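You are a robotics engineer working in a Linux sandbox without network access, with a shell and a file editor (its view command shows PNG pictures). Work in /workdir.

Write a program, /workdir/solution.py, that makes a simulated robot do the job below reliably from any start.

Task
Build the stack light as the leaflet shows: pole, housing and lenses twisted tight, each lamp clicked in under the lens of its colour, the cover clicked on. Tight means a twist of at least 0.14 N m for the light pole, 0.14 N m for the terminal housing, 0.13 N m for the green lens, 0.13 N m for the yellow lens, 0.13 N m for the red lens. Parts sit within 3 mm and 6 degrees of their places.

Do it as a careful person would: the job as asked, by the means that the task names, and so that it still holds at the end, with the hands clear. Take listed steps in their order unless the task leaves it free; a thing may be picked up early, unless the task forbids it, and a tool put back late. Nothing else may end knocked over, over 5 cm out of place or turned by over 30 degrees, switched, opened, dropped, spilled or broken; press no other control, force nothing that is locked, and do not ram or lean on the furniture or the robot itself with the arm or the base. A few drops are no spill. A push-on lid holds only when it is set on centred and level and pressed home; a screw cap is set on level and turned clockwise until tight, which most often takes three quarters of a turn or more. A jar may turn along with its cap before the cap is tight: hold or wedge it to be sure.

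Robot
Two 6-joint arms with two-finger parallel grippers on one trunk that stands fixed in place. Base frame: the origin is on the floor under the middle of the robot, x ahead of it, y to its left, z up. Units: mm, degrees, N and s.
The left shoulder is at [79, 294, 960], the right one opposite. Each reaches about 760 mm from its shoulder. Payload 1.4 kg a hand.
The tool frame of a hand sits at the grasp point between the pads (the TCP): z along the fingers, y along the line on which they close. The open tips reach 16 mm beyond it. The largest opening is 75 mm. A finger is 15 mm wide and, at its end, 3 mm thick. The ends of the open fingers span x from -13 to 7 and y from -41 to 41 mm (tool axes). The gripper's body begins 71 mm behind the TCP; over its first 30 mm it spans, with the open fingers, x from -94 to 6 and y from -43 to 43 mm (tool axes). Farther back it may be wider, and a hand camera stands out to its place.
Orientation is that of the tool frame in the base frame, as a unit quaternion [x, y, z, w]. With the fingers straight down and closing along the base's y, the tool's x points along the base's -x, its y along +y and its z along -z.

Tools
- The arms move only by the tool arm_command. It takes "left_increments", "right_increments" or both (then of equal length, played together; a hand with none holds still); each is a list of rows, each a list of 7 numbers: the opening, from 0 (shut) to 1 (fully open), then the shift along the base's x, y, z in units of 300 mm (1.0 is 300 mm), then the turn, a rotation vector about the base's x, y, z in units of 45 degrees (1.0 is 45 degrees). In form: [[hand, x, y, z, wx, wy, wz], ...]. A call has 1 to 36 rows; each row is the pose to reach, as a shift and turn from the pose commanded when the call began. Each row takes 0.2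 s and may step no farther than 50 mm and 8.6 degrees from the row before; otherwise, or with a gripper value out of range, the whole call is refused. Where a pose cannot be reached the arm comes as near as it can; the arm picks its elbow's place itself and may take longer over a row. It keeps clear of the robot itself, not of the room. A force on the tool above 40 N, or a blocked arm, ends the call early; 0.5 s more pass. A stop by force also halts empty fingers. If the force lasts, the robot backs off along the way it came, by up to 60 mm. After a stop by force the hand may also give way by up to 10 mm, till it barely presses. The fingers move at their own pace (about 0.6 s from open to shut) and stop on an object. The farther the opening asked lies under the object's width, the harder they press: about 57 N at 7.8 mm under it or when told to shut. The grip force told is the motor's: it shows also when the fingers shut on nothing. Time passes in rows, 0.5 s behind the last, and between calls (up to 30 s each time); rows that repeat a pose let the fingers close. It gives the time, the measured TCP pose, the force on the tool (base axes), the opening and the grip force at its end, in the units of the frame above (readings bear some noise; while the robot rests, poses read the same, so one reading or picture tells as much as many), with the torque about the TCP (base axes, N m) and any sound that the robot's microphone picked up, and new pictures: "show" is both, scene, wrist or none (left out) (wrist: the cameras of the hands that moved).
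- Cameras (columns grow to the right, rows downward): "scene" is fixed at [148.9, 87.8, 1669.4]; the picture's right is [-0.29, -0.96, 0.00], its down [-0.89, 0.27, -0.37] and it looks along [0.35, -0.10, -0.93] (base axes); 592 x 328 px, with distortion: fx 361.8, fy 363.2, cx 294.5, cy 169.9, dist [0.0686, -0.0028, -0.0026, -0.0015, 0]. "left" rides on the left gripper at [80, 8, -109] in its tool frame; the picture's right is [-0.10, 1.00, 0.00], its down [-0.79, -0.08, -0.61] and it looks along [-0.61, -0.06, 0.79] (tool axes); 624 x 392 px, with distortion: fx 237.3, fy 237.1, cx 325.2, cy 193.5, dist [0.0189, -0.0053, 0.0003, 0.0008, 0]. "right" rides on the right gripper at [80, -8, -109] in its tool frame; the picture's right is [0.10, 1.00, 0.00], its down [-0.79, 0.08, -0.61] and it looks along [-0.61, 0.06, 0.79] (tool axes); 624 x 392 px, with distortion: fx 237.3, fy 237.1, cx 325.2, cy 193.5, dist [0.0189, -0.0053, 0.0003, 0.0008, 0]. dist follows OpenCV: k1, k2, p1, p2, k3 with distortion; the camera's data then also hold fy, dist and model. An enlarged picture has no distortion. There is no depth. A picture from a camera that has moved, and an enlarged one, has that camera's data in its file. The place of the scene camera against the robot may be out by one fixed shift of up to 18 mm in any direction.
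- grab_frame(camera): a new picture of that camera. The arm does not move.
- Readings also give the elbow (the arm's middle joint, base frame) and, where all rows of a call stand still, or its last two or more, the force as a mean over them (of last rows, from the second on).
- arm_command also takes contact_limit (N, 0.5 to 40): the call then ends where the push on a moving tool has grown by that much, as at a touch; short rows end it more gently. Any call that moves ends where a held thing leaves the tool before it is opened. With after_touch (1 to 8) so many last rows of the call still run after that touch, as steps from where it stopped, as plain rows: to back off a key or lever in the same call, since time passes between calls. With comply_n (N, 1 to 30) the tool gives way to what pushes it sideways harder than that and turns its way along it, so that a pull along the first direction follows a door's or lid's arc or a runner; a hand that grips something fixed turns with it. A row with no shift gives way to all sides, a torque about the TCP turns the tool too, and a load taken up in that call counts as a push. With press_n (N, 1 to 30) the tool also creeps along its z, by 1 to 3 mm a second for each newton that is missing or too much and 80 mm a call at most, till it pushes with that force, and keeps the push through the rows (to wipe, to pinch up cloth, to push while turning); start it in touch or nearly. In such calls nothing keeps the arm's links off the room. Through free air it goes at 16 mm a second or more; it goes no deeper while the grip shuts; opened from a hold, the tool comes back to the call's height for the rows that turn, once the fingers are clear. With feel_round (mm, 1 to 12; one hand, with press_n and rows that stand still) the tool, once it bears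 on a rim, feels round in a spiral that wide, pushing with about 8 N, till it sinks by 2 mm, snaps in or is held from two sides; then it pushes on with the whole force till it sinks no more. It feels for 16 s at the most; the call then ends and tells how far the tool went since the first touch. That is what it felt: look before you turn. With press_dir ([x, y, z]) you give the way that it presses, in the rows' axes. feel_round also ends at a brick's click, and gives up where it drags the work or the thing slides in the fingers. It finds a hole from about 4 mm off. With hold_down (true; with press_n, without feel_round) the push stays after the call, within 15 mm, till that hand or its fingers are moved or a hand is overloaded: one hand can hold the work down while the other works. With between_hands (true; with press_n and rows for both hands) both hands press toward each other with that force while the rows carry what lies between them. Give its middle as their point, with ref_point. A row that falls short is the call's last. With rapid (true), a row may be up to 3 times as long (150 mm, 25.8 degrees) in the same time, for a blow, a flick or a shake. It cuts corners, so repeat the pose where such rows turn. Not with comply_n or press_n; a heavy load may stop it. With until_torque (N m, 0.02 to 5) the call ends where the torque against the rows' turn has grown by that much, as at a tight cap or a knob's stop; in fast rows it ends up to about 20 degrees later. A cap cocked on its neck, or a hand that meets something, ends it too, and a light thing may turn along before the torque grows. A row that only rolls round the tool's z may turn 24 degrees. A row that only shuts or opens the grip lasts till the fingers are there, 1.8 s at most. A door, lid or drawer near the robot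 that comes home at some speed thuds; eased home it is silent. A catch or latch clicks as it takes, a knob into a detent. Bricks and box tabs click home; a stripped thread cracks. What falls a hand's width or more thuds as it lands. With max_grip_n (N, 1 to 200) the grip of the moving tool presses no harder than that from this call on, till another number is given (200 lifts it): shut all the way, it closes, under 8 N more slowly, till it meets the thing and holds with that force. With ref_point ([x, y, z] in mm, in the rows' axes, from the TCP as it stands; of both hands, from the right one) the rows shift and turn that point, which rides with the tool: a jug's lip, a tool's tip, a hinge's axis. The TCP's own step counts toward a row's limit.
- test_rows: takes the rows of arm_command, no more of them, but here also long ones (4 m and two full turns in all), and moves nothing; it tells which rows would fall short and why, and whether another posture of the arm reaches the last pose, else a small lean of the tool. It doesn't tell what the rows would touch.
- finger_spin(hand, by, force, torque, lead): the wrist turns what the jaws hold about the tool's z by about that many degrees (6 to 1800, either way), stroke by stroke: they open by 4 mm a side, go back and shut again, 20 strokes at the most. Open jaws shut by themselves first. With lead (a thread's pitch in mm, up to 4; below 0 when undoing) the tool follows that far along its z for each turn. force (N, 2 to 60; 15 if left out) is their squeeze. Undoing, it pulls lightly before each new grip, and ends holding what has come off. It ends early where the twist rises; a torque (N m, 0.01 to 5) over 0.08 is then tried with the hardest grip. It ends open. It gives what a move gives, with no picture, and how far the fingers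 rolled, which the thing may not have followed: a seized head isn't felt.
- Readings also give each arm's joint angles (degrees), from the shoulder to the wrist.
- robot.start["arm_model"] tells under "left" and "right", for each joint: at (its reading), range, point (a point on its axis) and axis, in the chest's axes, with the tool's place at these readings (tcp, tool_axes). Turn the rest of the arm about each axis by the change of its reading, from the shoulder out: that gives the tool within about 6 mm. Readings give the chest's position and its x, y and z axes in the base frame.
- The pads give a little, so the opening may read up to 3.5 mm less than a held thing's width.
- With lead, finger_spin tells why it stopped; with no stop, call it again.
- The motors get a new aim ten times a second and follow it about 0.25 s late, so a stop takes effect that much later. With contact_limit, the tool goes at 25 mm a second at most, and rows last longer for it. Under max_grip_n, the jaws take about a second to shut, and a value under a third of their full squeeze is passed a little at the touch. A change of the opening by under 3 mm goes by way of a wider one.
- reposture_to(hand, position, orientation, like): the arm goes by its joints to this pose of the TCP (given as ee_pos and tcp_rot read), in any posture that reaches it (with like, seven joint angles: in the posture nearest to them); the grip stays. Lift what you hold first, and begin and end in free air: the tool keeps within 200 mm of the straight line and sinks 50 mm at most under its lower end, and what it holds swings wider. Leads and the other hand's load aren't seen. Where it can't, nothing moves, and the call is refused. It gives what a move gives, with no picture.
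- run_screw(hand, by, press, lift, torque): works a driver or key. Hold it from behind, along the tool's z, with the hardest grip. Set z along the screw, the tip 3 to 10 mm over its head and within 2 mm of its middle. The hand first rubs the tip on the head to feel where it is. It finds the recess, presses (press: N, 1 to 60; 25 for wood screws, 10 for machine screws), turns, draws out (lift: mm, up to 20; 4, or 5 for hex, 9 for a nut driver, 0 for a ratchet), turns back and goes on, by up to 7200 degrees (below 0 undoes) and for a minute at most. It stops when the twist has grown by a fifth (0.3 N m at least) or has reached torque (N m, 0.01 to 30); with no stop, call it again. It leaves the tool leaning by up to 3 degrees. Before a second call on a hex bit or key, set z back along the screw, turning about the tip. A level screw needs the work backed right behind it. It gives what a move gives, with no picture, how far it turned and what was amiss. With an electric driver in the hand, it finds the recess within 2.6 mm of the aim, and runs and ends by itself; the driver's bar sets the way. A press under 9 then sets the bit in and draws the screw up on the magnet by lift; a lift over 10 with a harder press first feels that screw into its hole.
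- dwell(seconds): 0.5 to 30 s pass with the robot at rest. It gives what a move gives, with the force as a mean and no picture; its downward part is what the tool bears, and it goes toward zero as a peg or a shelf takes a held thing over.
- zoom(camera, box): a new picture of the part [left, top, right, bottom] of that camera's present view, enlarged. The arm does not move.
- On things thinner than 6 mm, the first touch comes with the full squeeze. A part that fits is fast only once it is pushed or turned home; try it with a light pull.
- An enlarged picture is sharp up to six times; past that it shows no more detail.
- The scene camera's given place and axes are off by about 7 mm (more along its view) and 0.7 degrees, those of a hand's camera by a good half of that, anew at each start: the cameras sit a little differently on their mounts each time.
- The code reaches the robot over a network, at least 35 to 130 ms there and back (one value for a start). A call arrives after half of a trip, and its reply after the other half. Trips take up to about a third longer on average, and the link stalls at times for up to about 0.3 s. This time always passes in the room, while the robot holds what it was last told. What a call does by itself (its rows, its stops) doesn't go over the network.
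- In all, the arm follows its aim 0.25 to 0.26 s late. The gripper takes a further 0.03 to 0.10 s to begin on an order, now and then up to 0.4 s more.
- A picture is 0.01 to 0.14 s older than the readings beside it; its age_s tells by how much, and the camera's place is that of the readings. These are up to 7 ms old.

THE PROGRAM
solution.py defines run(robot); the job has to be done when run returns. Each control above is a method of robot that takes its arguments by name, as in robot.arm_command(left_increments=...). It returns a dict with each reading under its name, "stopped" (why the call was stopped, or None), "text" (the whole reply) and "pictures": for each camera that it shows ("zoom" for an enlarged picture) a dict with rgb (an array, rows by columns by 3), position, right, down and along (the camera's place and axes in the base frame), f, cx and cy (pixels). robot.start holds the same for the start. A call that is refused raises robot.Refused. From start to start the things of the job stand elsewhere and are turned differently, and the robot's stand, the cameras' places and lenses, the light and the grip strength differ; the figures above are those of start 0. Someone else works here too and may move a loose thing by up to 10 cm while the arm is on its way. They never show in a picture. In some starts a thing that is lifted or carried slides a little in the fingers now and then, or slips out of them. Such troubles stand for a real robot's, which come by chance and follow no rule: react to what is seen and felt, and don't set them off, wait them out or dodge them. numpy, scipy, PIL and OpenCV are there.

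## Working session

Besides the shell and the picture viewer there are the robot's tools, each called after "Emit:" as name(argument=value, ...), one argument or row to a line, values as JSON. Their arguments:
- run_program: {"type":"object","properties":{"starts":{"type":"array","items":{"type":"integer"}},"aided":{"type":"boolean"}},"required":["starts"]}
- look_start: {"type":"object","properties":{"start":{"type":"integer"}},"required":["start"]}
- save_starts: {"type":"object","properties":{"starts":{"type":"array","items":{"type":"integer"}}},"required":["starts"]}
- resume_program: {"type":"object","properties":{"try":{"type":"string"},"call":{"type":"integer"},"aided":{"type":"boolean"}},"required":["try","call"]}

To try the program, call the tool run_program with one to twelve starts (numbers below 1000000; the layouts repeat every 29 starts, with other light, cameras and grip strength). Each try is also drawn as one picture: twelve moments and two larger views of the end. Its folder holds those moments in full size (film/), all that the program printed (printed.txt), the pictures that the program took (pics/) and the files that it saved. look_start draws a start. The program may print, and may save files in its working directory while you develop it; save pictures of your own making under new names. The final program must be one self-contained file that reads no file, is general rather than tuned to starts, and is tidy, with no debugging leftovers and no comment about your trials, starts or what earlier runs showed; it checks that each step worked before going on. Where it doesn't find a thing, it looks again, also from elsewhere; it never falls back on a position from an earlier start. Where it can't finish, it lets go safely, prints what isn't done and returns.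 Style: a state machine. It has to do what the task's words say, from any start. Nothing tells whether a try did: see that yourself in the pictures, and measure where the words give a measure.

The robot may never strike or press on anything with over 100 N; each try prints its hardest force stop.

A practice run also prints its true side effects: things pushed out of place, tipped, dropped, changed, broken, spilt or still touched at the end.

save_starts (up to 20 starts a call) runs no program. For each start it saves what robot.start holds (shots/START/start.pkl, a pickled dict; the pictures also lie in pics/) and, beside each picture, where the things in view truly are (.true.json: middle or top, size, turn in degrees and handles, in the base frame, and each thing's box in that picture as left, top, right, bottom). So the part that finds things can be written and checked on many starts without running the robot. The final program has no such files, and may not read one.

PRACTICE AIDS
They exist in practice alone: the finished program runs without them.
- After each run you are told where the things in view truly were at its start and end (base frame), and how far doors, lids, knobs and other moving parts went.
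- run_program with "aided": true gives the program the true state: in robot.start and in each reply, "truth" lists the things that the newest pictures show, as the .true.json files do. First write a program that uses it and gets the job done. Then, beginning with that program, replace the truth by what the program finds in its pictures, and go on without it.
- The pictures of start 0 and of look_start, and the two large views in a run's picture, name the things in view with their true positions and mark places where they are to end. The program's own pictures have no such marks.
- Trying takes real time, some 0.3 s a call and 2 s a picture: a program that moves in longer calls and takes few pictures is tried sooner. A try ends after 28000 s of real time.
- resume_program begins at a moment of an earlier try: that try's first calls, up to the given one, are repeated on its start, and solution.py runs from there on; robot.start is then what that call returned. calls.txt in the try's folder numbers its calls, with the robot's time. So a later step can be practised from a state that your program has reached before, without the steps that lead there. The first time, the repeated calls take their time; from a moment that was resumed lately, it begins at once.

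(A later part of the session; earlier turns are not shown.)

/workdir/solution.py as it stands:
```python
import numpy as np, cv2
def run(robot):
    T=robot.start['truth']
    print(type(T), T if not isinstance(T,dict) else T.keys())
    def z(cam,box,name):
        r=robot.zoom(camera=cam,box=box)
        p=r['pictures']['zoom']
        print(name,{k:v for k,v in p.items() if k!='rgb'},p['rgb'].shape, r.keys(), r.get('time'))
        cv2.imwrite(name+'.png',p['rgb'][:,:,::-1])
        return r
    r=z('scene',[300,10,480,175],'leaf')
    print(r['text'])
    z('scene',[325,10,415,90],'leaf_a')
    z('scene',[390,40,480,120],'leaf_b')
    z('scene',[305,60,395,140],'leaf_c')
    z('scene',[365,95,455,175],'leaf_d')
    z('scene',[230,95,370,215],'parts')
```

View /workdir/dev/v.png

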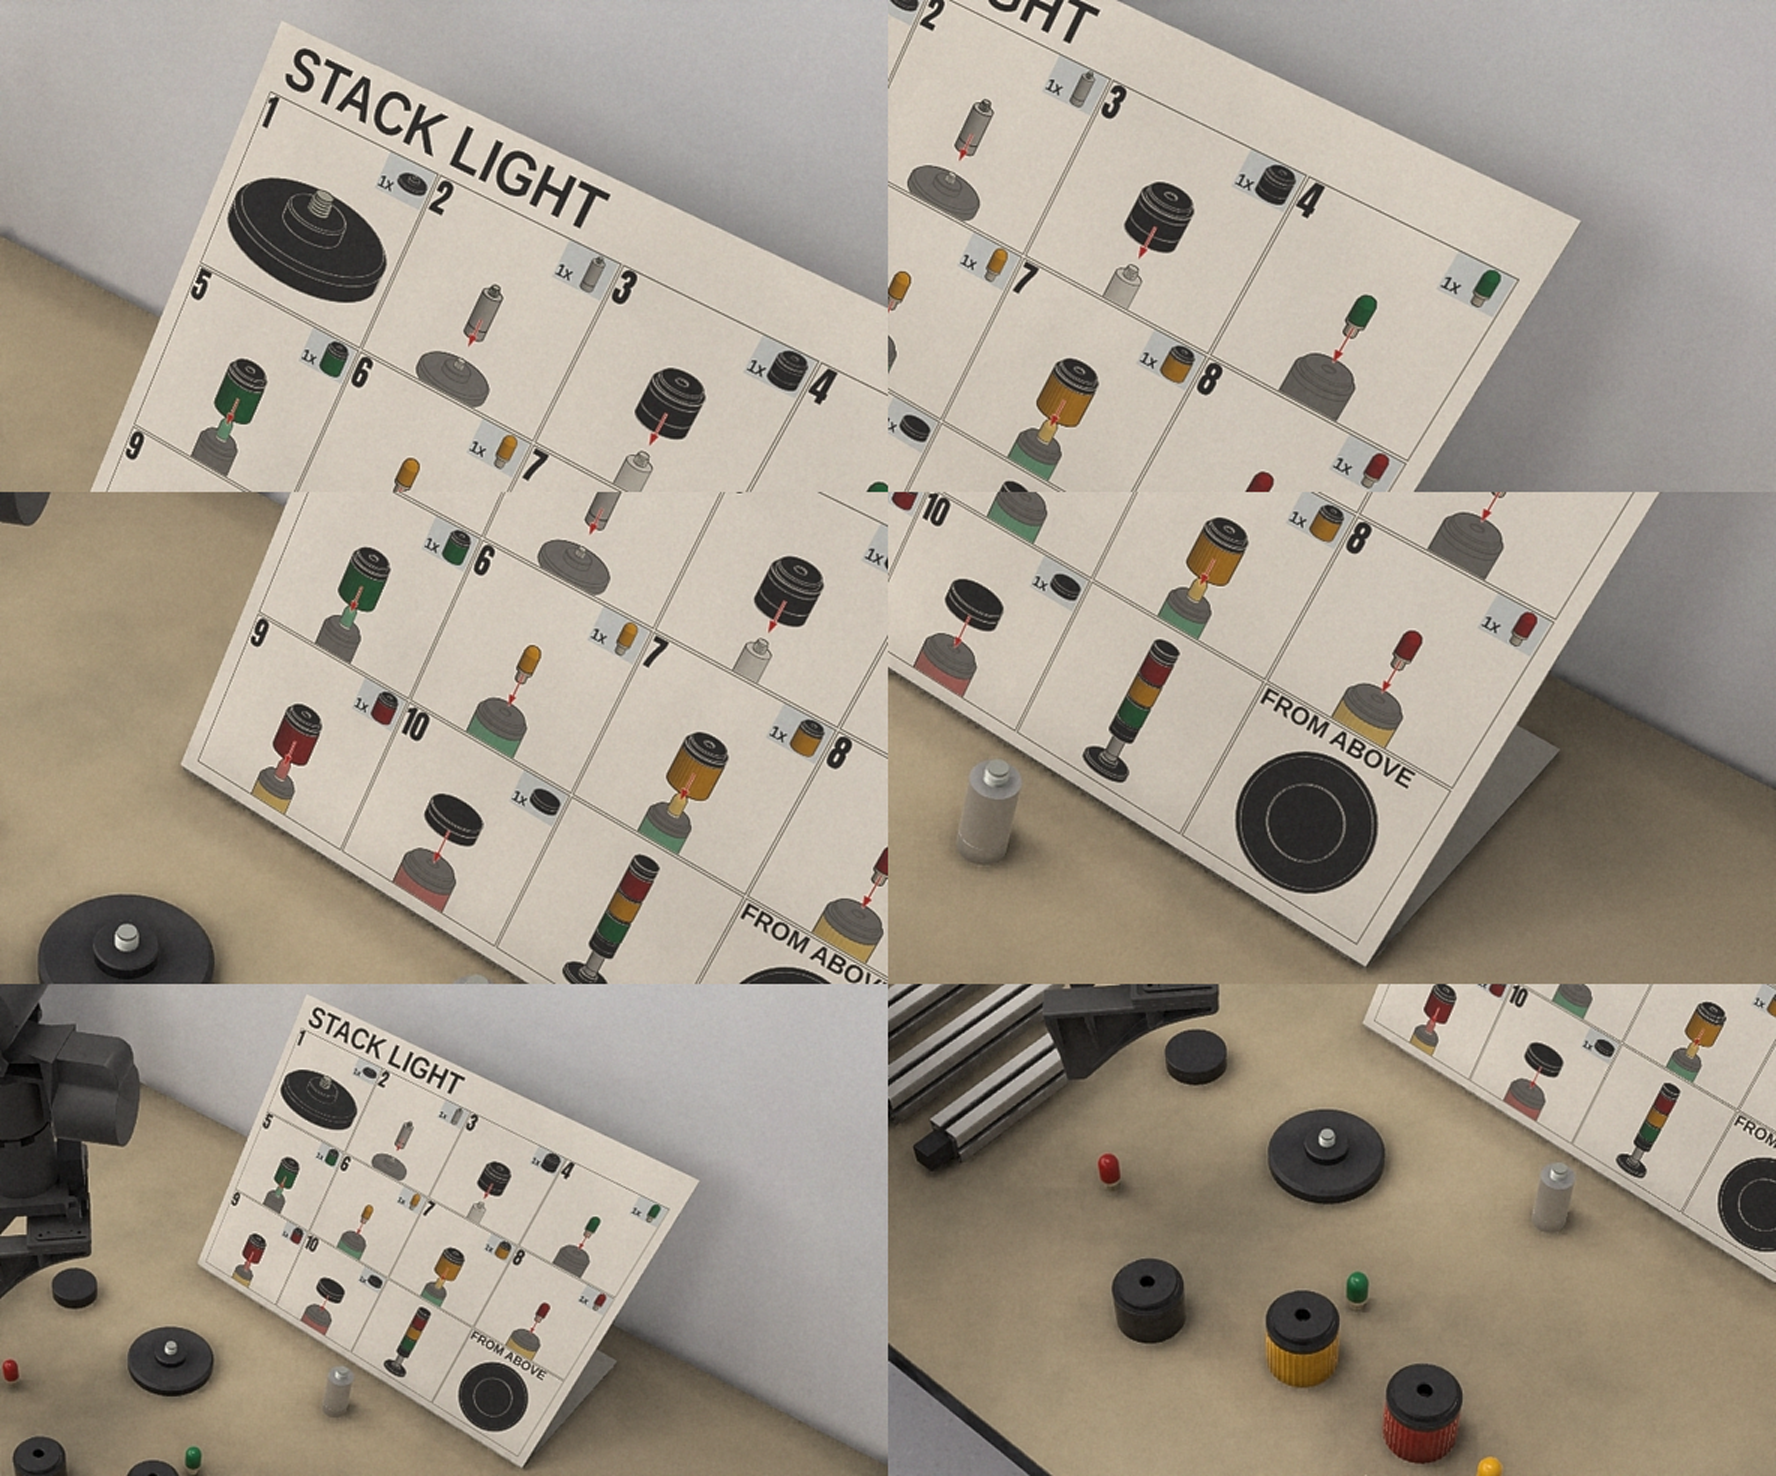

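View /workdir/runs/004_start1/film.png

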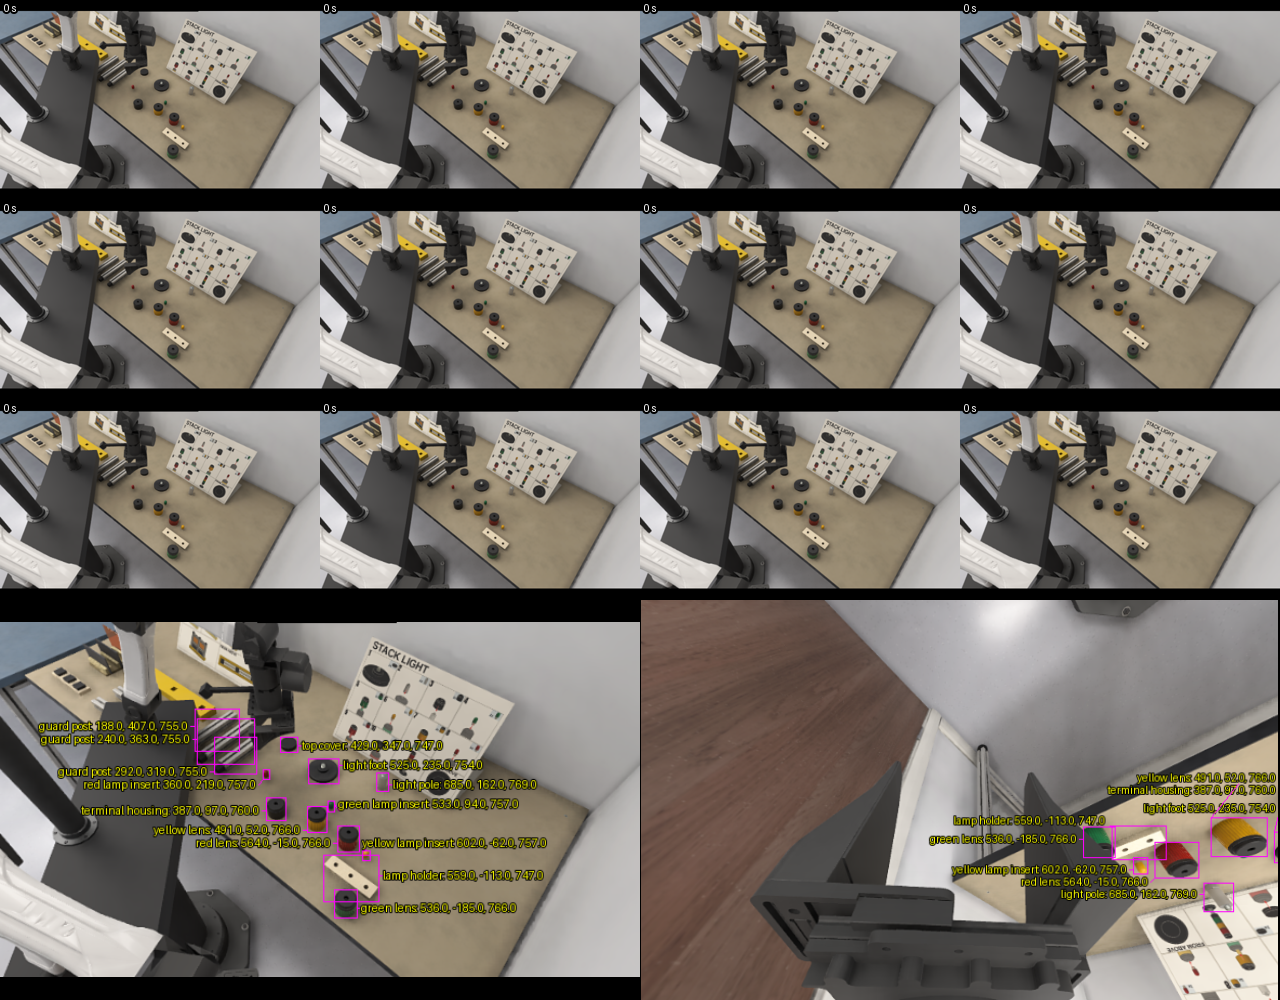

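```bash
cd /workdir; cat > dev/kin0.py <<'E'
import pickle, json, numpy as np, cv2
from scipy.spatial.transform import Rotation as Ro
np.set_printoptions(precision=2,suppress=True,linewidth=160)
def tw(p,a,deg):
    a=np.array(a)/np.linalg.norm(a); R=Ro.from_rotvec(a*np.radians(deg)).as_matrix(); T=np.eye(4);T[:3,:3]=R;T[:3,3]=p-R@p;return T
for side in ['left','right']:
    P=[];A=[];TC=[];TA=[]
    for s in range(29):
        d=pickle.load(open(f'shots/{s}/start.pkl','rb'))
        m=d['arm_model'][side]
        ref=[0,0,0,90,0,90,0]
        T=np.eye(4);ps=[];as_=[]
        for i in range(7):
            if i==2: continue
            p=np.array(m['point'][i]);a=np.array(m['axis'][i])
            ps.append(T[:3,:3]@p+T[:3,3]);as_.append(T[:3,:3]@a)
            T=T@tw(p,a,ref[i]-m['at'][i])
        P.append(ps);A.append(as_);TC.append(T[:3,:3]@m['tcp']+T[:3,3]);TA.append(T[:3,:3]@np.array(m['tool_axes']).T)
    print(side);print(np.mean(P,0),np.std(P,0).max());print(np.mean(A,0).round(4).tolist(),np.std(A,0).max());print(np.mean(TC,0),np.std(TC,0));print(np.mean(TA,0).round(4).tolist(),np.std(TA,0).max())
    C=[]
    for s in range(29):
        d=pickle.load(open(f'shots/{s}/start.pkl','rb'))
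        p=d['pictures'][side];R=Ro.from_quat(d[side+'_tcp_rot']).as_matrix()
        C.append(np.r_[R.T@(p['position']-d[side+'_ee_pos']),100*R.T@p['right'],100*R.T@p['down'],100*R.T@p['along'],p['f'],p['fy'],p['cx'],p['cy'],100*p['dist']])
    print(np.mean(C,0));print(np.std(C,0))
E
python3 dev/kin0.py; cat shots/0/pics/000_left.true.json
```

```text
left
[[ 60.   300.   -40.9 ]
 [ 79.99 299.97  -0.  ]
 [ 80.   299.98 264.  ]
 [325.   299.97 324.  ]
 [398.99 300.   363.5 ]
 [434.29 299.99 324.  ]] 0.056975321236346875
[[0.0, 0.0, -1.0], [0.0, 1.0, 0.0], [0.0, 1.0, 0.0], [0.0, 1.0, 0.0], [-0.0, 0.0, 1.0], [-1.0, 0.0, -0.0]] 8.266036991733789e-05
[565.29 299.99 280.  ] [0.03 0.04 0.07]
[[0.0, 0.0, 1.0], [-0.0, 1.0, -0.0], [-1.0, -0.0, 0.0]] 8.363787407641093e-05
[  80.2     7.72 -108.89   -9.77   99.52    0.04  -78.7    -7.7   -61.22  -60.92   -6.01   79.07  237.3   237.1   325.2   193.5     1.89   -0.53    0.03
    0.08    0.  ]
[0.91 0.82 0.58 0.08 0.01 0.1  0.08 0.1  0.1  0.1  0.08 0.08 0.   0.   0.   0.   0.   0.   0.   0.   0.  ]
right
[[  60.   -300.    -40.9 ]
 [  80.   -299.97   -0.  ]
 [  79.99 -299.97  264.  ]
 [ 324.99 -299.97  324.01]
 [ 399.   -300.    363.51]
 [ 434.3  -300.01  324.01]] 0.05730103309861278
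[[0.0, 0.0, 1.0], [-0.0, 1.0, 0.0], [-0.0, 1.0, -0.0], [-0.0, 1.0, 0.0], [-0.0, 0.0, -1.0], [1.0, 0.0, 0.0]] 8.891017056571009e-05
[ 565.3  -300.    280.01] [0.05 0.05 0.05]
[[0.0, -0.0, 1.0], [0.0, 1.0, 0.0], [-1.0, -0.0, 0.0]] 8.920949518495502e-05
[  80.21   -7.87 -109.      9.75   99.52    0.02  -78.7     7.73  -61.21  -60.92    5.95   79.08  237.3   237.1   325.2   193.5     1.89   -0.53    0.03
    0.08    0.  ]
[0.41 0.55 0.18 0.1  0.01 0.13 0.09 0.13 0.12 0.12 0.11 0.09 0.   0.   0.   0.   0.   0.   0.   0.   0.  ]
{"time_s": 0.0, "things": [{"name": "light foot", "centre": [333.0, 150.0, 754.0], "size": [90.0, 90.0, 29.0], "yaw": -127.0, "tilt": 0, "foot_top_z": [740.0, 769.0], "box": [250, 26, 327, 111]}, {"name": "light pole", "centre": [416.0, 37.0, 769.0], "size": [25.0, 25.0, 59.0], "yaw": 146.0, "tilt": 0, "foot_top_z": [740.0, 799.0], "box": [203, 134, 234, 168]}, {"name": "terminal housing", "centre": [272.0, 39.0, 760.0], "size": [50.0, 50.0, 40.0], "yaw": 48.0, "tilt": 0, "foot_top_z": [740.0, 780.0], "box": [131, -9, 202, 53]}, {"name": "green lamp insert", "centre": [599.0, 5.0, 757.0], "size": [16.0, 16.0, 34.0], "yaw": -161.0, "tilt": 0, "foot_top_z": [740.0, 774.0]}, {"name": "green lens", "centre": [633.0, -168.0, 766.0], "size": [50.0, 50.0, 52.0], "yaw": -116.0, "tilt": 0, "foot_top_z": [740.0, 792.0], "box": [142, 236, 181, 272]}, {"name": "yellow lamp insert", "centre": [511.0, 44.0, 757.0], "size": [16.0, 16.0, 34.0], "yaw": 166.0, "tilt": 0, "foot_top_z": [740.0, 774.0], "box": [240, 189, 250, 202]}, {"name": "yellow lens", "centre": [357.0, -22.0, 766.0], "size": [50.0, 50.0, 52.0], "yaw": 17.0, "tilt": 0, "foot_top_z": [740.0, 792.0], "box": [120, 85, 186, 139]}, {"name": "red lamp insert", "centre": [610.0, 109.0, 757.0], "size": [16.0,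 16.0, 34.0], "yaw": -72.0, "tilt": 0, "foot_top_z": [740.0, 774.0], "box": [292, 226, 301, 241]}, {"name": "red lens", "centre": [522.0, -34.0, 766.0], "size": [50.0, 50.0, 52.0], "yaw": -120.0, "tilt": 0, "foot_top_z": [740.0, 792.0], "box": [182, 189, 223, 229]}, {"name": "top cover", "centre": [371.0, 268.0, 747.0], "size": [50.0, 50.0, 15.0], "yaw": 165.0, "tilt": 0, "foot_top_z": [740.0, 755.0], "box": [366, 72, 409, 116]}, {"name": "guard post", "centre": [222.0, 319.0, 755.0], "size": [30.0, 30.0, 209.0], "yaw": -45.0, "tilt": 90, "foot_top_z": [740.0, 770.0], "box": [479, -10, 545, 21]}, {"name": "lamp holder", "centre": [488.0, -113.0, 747.0], "size": [136.0, 36.0, 14.0], "yaw": -45.0, "tilt": 0, "foot_top_z": [740.0, 754.0], "box": [128, 155, 178, 221]}, {"name": "stack light leaflet", "centre": [719.0, 280.0, 873.0], "size": [420.0, 193.0, 265.0], "yaw": -44.0, "tilt": 0, "foot_top_z": [740.0, 1005.0], "box": [293, 170, 623, 398]}]}
```

```bash
cd /workdir; cat > dev/proj0.py <<'E'
import pickle, json, numpy as np, cv2
ims=[]
for s in [0,2,4,7,12,19]:
  d=pickle.load(open(f'shots/{s}/start.pkl','rb'))
  for c in ['left']:
    p=d['pictures'][c]; im=p['rgb'][:,:,::-1].copy()
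    R=np.array([p['right'],p['down'],p['along']])
    for t in json.load(open(f'shots/{s}/pics/000_{c}.true.json'))['things']:
        if t['name'] in('guard post','stack light leaflet'):continue
        X=np.array(t['centre'][:2]+[t['foot_top_z'][1]]); x=R@(X-p['position'])
        u=x[0]/x[2]*p['f']+p['cx'];v=x[1]/x[2]*p['f']+p['cy']
        cv2.drawMarker(im,(int(u),int(v)),(255,0,255),0,8)
    ims.append(im)
cv2.imwrite('dev/v.png',np.vstack([np.hstack(ims[i:i+2]) for i in range(0,len(ims),2)]))
E
python3 dev/proj0.py
```

```text
(no output)
```

View /workdir/dev/v.png

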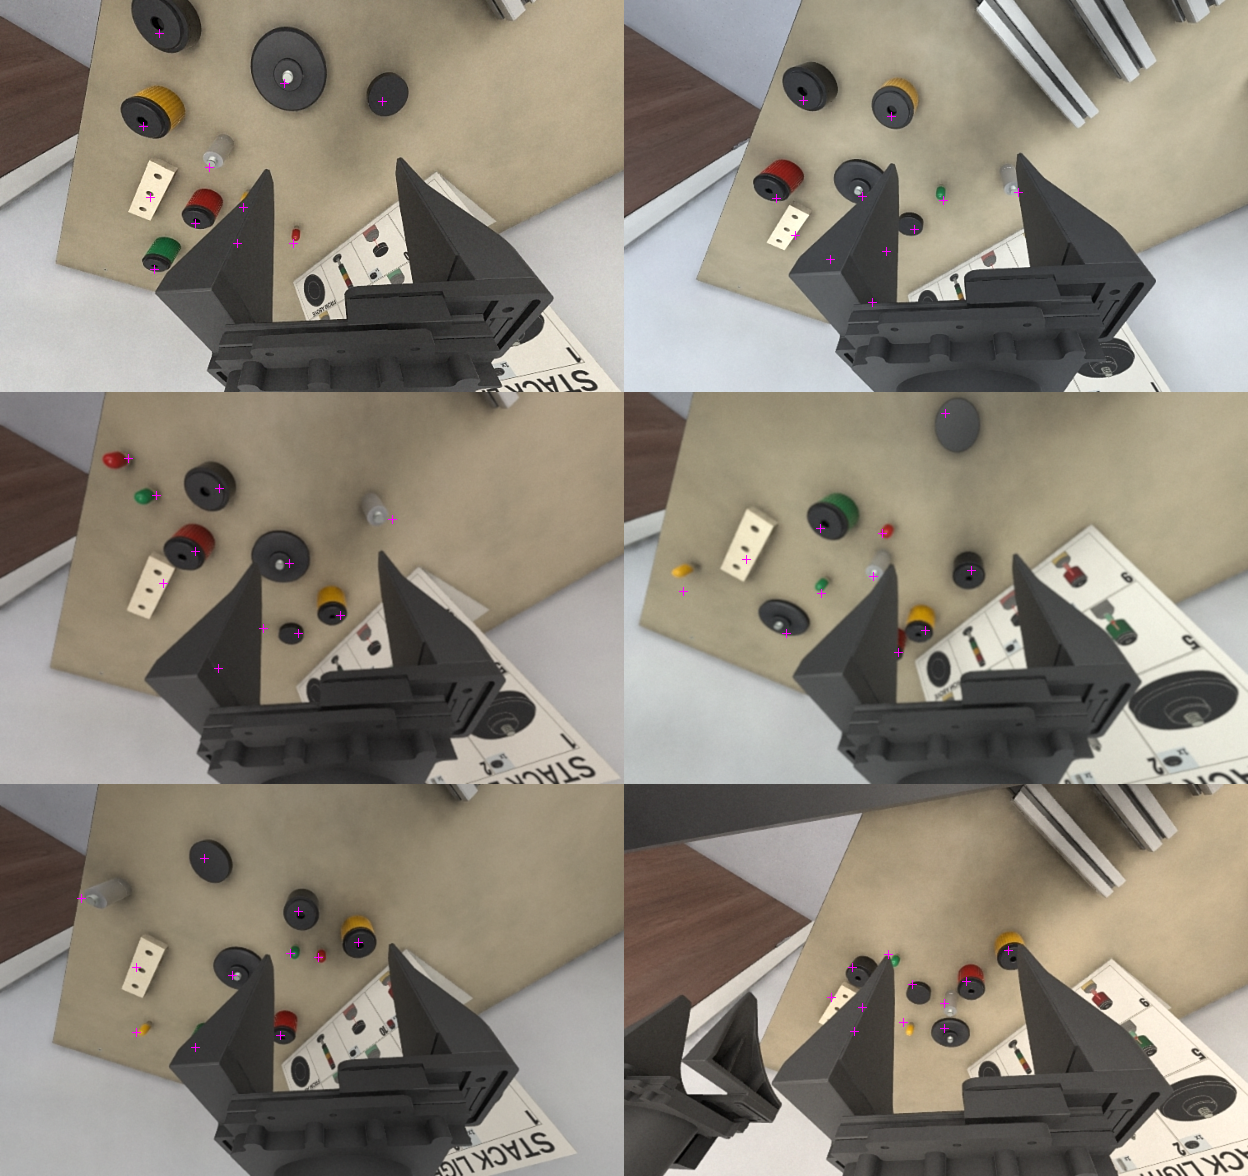

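```bash
cd /workdir; mkdir -p exp; cat > exp/base.py <<'E'
import numpy as np, cv2, pickle, time
from scipy.spatial.transform import Rotation as Ro
np.set_printoptions(precision=2,suppress=True,linewidth=200)
def rot(v): return cv2.Rodrigues(np.radians(np.array(v,float)))[0]
def rvec(R): return np.degrees(Ro.from_matrix(R).as_rotvec())
DOWN=np.diag([-1.,1,-1])
def pose(R,p):
    T=np.eye(4);T[:3,:3]=R;T[:3,3]=p;return T
JP=np.array([[60,0,919.1],[80,0,960],[80,0,1224],[325,0,1284],[399,0,1323.5],[434.3,0,1284]])
Q0=np.array([0,0,90,0,90,0.])
QLO=np.array([-148,-88,2,-88,2,-118.]);QHI=np.array([173,118,175,88,178,118.])
def jaxes(side):
    s=1 if side=='left' else -1
    return np.array([[0,0,-s],[0,1,0],[0,1,0],[0,1,0],[0,0,s],[-s,0,0.]])
def fk(side,q,full=False):
    s=1 if side=='left' else -1
    T=np.eye(4);ps=[];ax=[]
    for p,a,d in zip(JP+[0,300*s,0],jaxes(side),np.array(q)-Q0):
        ps.append(T[:3,:3]@p+T[:3,3]);ax.append(T[:3,:3]@a)
        R=rot(a*d);T=T@pose(R,p-R@p)
    T=T@pose([[0,0,1],[0,1,0],[-1,0,0]],[565.3,300*s,1240])
    return (T,np.array(ps),np.array(ax)) if full else T
def jac(side,q):
    T,ps,ax=fk(side,q,True)
    return T,np.vstack([np.cross(ax,T[:3,3]-ps).T*np.pi/180,ax.T])
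def ik(side,T,q):
    q=np.array(q,float)
    for i in range(50):
        A,J=jac(side,q)
        e=np.r_[T[:3,3]-A[:3,3],rvec(T[:3,:3]@A[:3,:3].T)]
        if np.abs(e).max()<1e-3:break
        d=np.linalg.solve(J.T@J+1e-3*np.eye(6),J.T@e);q+=d*min(1,20/np.abs(d).max())
    return q
def J6(r,side): return np.delete(np.array(r[side+'_joint angles']),2)
class Bot:
    def __init__(s,robot):
        s.robot=robot;s.log=[('start',{},robot.start,None)];s.r=robot.start
        if 'left_ee_pos' not in s.r: s.cmd={};s.call('dwell',seconds=0.5)
        s.cmd={h:s.read(h) for h in('left','right')};s.grip={h:(1.0 if s.r[h+'_grip_force']<3 else 0.0) for h in s.cmd}
    def call(s,name,**k):
        r=getattr(s.robot,name)(**k)
        s.log.append((name,k,r,{h:T.copy() for h,T in s.cmd.items()}))
        if 'left_ee_pos' in r: s.r=r
        return r
    def read(s,h): return pose(Ro.from_quat(s.r[h+'_tcp_rot']).as_matrix(),s.r[h+'_ee_pos'])
    def q(s,h): return J6(s.r,h)
    def rows(s,h,Ts,grip=None,**k):
        if grip is not None: s.grip[h]=grip
        for i in range(0,len(Ts),36):
            C=s.cmd[h];part=Ts[i:i+36]
            rows=[[float(s.grip[h])]+[float(x) for x in np.r_[(T[:3,3]-C[:3,3])/300,rvec(T[:3,:3]@C[:3,:3].T)/45]] for T in part]
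            s.cmd[h]=part[-1].copy()
            r=s.call('arm_command',**{h+'_increments':rows},**k)
            if r['stopped']: print('STOP',r['stopped']);break
        return r
    def line(s,A,B,v=30,w=7):
        d=B[:3,3]-A[:3,3];rv=rvec(B[:3,:3]@A[:3,:3].T)
        n=int(max(np.linalg.norm(d)/v,np.linalg.norm(rv)/w))+1
        return [pose(rot(rv*t)@A[:3,:3],A[:3,3]+d*t) for t in np.arange(1,n+1)/n]
    def move(s,h,T,v=30,w=7,hold=1,**k):
        return s.rows(h,s.line(s.cmd[h],T,v,w)+[T]*hold,**k)
    def by(s,h,d,rv=(0,0,0),**k):
        C=s.cmd[h];return s.move(h,pose(rot(rv)@C[:3,:3],C[:3,3]+d),**k)
    def repost(s,h,T):
        s.cmd[h]=T.copy()
        return s.call('reposture_to',hand=h,position=[float(x) for x in T[:3,3]],orientation=[float(x) for x in Ro.from_matrix(T[:3,:3]).as_quat()])
    def err(s,h):
        A=s.read(h);C=s.cmd[h];return np.r_[A[:3,3]-C[:3,3],rvec(A[:3,:3]@C[:3,:3].T)]
    def qerr(s,h): return s.q(h)-ik(h,s.cmd[h],s.q(h))
    def pic(s,h): return s.call('grab_frame',camera=h)
    def zoom(s,h,box): return s.call('zoom',camera=h,box=[int(x) for x in box])
    def extra(s,r):
        return [l for l in r['text'].split('\n') if not l.startswith(('left_','right_','chest','time'))]
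    def show(s,h,tag=''):
        print(len(s.log)-1,tag,'t',s.r['time'],'p',np.array(s.r[h+'_ee_pos']),'e',s.err(h),'F',s.r[h+'_contact_force'],'M',s.r[h+'_wrist_torque'],'op',s.r[h+'_opening'],s.r[h+'_grip_force'],s.extra(s.r))
    def save(s): pickle.dump(s.log,open('log.pkl','wb'))
def run(robot):
    b=Bot(robot)
    try: main(b)
    finally: b.save()
E
cat > exp/e1.py <<'E'
def main(b):
    t0=time.time()
    h='left'
    b.repost('right',pose(DOWN,[280,-400,960]));b.show('right')
    b.repost(h,pose(DOWN,[380,120,900]));b.show(h);print(b.qerr(h))
    for ax in range(3):
        for d in [1,1,1,1,1,1,2,2,-1,-1,-1,-1,-1,-1,-2,-2]:
            b.by(h,np.eye(3)[ax]*d);print(ax,d,b.err(h),b.qerr(h),b.r[h+'_contact_force'],b.r[h+'_wrist_torque'])
    for d in [1,1,1,1,1,1,2,2,-1,-1,-1,-1,-1,-1,-2,-2]:
        b.by(h,np.zeros(3),[0,0,d]);print('rz',d,b.err(h),b.qerr(h),b.r[h+'_contact_force'],b.r[h+'_wrist_torque'])
    b.call('dwell',seconds=5);b.show(h)
    print(time.time()-t0)
    for j in range(6):
        for d in [5,-5,-5,5]:
            q=ik(h,b.cmd[h],b.q(h));q[j]+=d
            b.move(h,fk(h,q),v=8,w=2);print('j',j,d,b.err(h),b.qerr(h),b.r[h+'_contact_force'],b.r[h+'_wrist_torque'])
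    print(fk(h,b.q(h))-b.read(h))
    r=b.pic(h);print(r['text'],r.keys())
    print(time.time()-t0)
E
cat exp/base.py exp/e1.py > solution.py
```

```text
(no output)
```

Emit:
run_program(
  starts=[0],
  aided=true,
)

```text
start 0: the program ran to its end; ended at 109 s after 92 calls; force stops 0; side effects: none; picture: runs/005_start0/film.png
truly, at the start (base frame, mm): light foot middle [333.0, 150.0, 754.0], turned -127.0 degrees; light pole middle [416.0, 37.0, 769.0], turned 146.0 degrees; terminal housing middle [272.0, 39.0, 760.0], turned 48.0 degrees; green lamp insert middle [599.0, 5.0, 757.0], turned -161.0 degrees; green lens middle [633.0, -168.0, 766.0], turned -116.0 degrees; yellow lamp insert middle [511.0, 44.0, 757.0], turned 166.0 degrees; yellow lens middle [357.0, -22.0, 766.0], turned 17.0 degrees; red lamp insert middle [610.0, 109.0, 757.0], turned -72.0 degrees; red lens middle [522.0, -34.0, 766.0], turned -120.0 degrees; top cover middle [371.0, 268.0, 747.0], turned 165.0 degrees; guard post middle [222.0, 319.0, 755.0], turned -45.0 degrees; lamp holder middle [488.0, -113.0, 747.0], turned -45.0 degrees; stack light leaflet middle [719.0, 280.0, 873.0], turned -44.0 degrees
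truly, at the end (base frame, mm): light foot middle [333.0, 150.0, 754.0], turned -127.0 degrees; light pole middle [416.0, 37.0, 769.0], turned 146.0 degrees; terminal housing middle [272.0, 39.0, 760.0], turned 48.0 degrees; green lamp insert middle [599.0, 5.0, 757.0], turned -161.0 degrees; green lens middle [633.0, -168.0, 766.0], turned -116.0 degrees; yellow lamp insert middle [511.0, 44.0, 757.0], turned 166.0 degrees; yellow lens middle [357.0, -22.0, 766.0], turned 17.0 degrees; red lamp insert middle [610.0, 109.0, 757.0], turned -72.0 degrees; red lens middle [522.0, -34.0, 766.0], turned -120.0 degrees; top cover middle [371.0, 268.0, 747.0], turned 165.0 degrees; lamp holder middle [488.0, -113.0, 747.0], turned -45.0 degrees; guard post middle [222.0, 319.0, 755.0], turned -45.0 degrees; stack light leaflet middle [719.0, 280.0, 873.0], turned -44.0 degrees
0.0, 0.03, 0.03]
j 1 -5 [ -4.4    4.5  -13.3    1.72   2.41   0.8 ] [-0.21  2.02  0.37  0.5   0.4   0.49] [2.3, -0.1, -0.4] [0.04, 0.04, -0.02]
j 1 -5 [ -2.9    4.73 -14.84   1.62   2.43   0.59] [-0.31  2.22  0.37  0.4   0.3   0.19] [0.9, -1.3, -1.4] [0.03, 0.01, 0.0]
j 1 5 [-1.    3.1   5.9   0.23 -0.46  0.46] [-0.21 -1.18  0.37  0.4   0.4   0.29] [-1.0, 0.5, 1.4] [0.04, -0.01, 0.03]
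j 2 5 [ 4.19  0.73  8.81 -0.25 -1.39  0.44] [-0.21 -1.08 -0.83  0.5   0.4   0.19] [0.2, -0.5, 0.9] [0.06, 0.0, -0.02]
j 2 -5 [-2.7   3.9   3.9   0.46 -0.11  0.34] [-0.21 -0.98  0.57  0.5   0.4   0.19] [-2.2, 1.3, -0.3] [-0.01, 0.03, 0.03]
j 2 -5 [-3.57  4.46  2.62  0.36  0.14  0.58] [-0.21 -0.98  0.87  0.4   0.3   0.29] [-3.1, 2.5, -0.6] [0.01, 0.02, 0.0]
j 2 5 [ 5.1   0.2  10.1  -0.34 -1.6   0.46] [-0.21 -0.98 -1.03  0.4   0.3   0.19] [0.2, 0.1, 1.6] [0.02, 0.01, 0.02]
j 3 5 [ 9.34 -2.22  7.45 -0.94 -2.65  0.33] [-0.21 -0.98 -0.83 -1.1   0.4   0.19] [0.1, -0.2, 0.4] [-0.02, -0.07, 0.0]
j 3 -5 [ 1.7   1.7   9.4   0.   -0.8   0.34] [-0.21 -0.98 -0.83  1.    0.3   0.19] [0.0, -0.8, 0.7] [0.04, 0.01, 0.04]
j 3 -5 [ 0.79  1.55  8.92  0.03 -0.78  0.36] [-0.11 -0.98 -0.63  1.    0.3   0.29] [1.5, 0.0, 0.9] [0.04, 0.01, -0.02]
j 3 5 [ 8.9  -2.3   7.   -0.92 -2.63  0.34] [-0.11 -0.98 -0.53 -1.3   0.3   0.19] [0.1, -0.3, 0.8] [-0.02, -0.06, 0.02]
j 4 5 [ 6.24 -4.96  6.87 -1.85 -1.93  0.35] [-0.11 -0.98 -0.43 -1.1  -0.8   0.19] [-0.3, 0.4, -0.2] [-0.04, -0.05, -0.01]
j 4 -5 [ 7.9  -0.4   6.8  -0.34 -2.41  0.34] [-0.11 -0.88 -0.53 -0.9   0.8   0.19] [-0.3, 0.8, 0.0] [0.03, -0.03, 0.01]
j 4 -5 [ 7.49  0.33  6.17  0.02 -2.43  0.32] [-0.11 -0.88 -0.53 -0.8   1.    0.19] [-0.6, 1.4, 1.4] [0.01, -0.08, 0.01]
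j 4 5 [ 5.1  -5.    7.   -1.83 -1.49  0.23] [-0.11 -0.88 -0.43 -0.8  -1.    0.19] [-0.2, 1.0, -0.5] [-0.03, -0.02, 0.05]
j 5 5 [ 5.33 -3.87  7.   -1.76 -1.68 -0.41] [-0.11 -0.88 -0.43 -0.9  -0.9  -0.61] [0.8, -0.5, 1.2] [-0.02, -0.03, -0.01]
j 5 -5 [ 5.3  -4.4   6.7  -1.6  -1.6   0.92] [-0.11 -0.88 -0.43 -0.9  -0.7   0.79] [0.1, 0.3, 0.5] [-0.04, -0.03, 0.02]
j 5 -5 [ 5.13 -4.24  6.4  -1.56 -1.54  0.99] [-0.11 -0.88 -0.43 -0.8  -0.7   0.79] [-0.1, 1.1, 0.9] [-0.05, -0.01, 0.01]
j 5 5 [ 5.1  -2.9   6.4  -1.49 -1.6  -0.69] [-0.21 -0.88 -0.43 -0.8  -0.7  -0.91] [-1.4, 0.8, 0.4] [-0.04, -0.05, -0.03]
[[-0.    0.   -0.    0.34]
 [ 0.   -0.   -0.    0.19]
 [ 0.   -0.    0.    0.29]
 [ 0.    0.    0.    0.  ]]
taken dict_keys(['stopped', 'text', 'taken', 'truth', 'pictures'])
78.86132645606995
```

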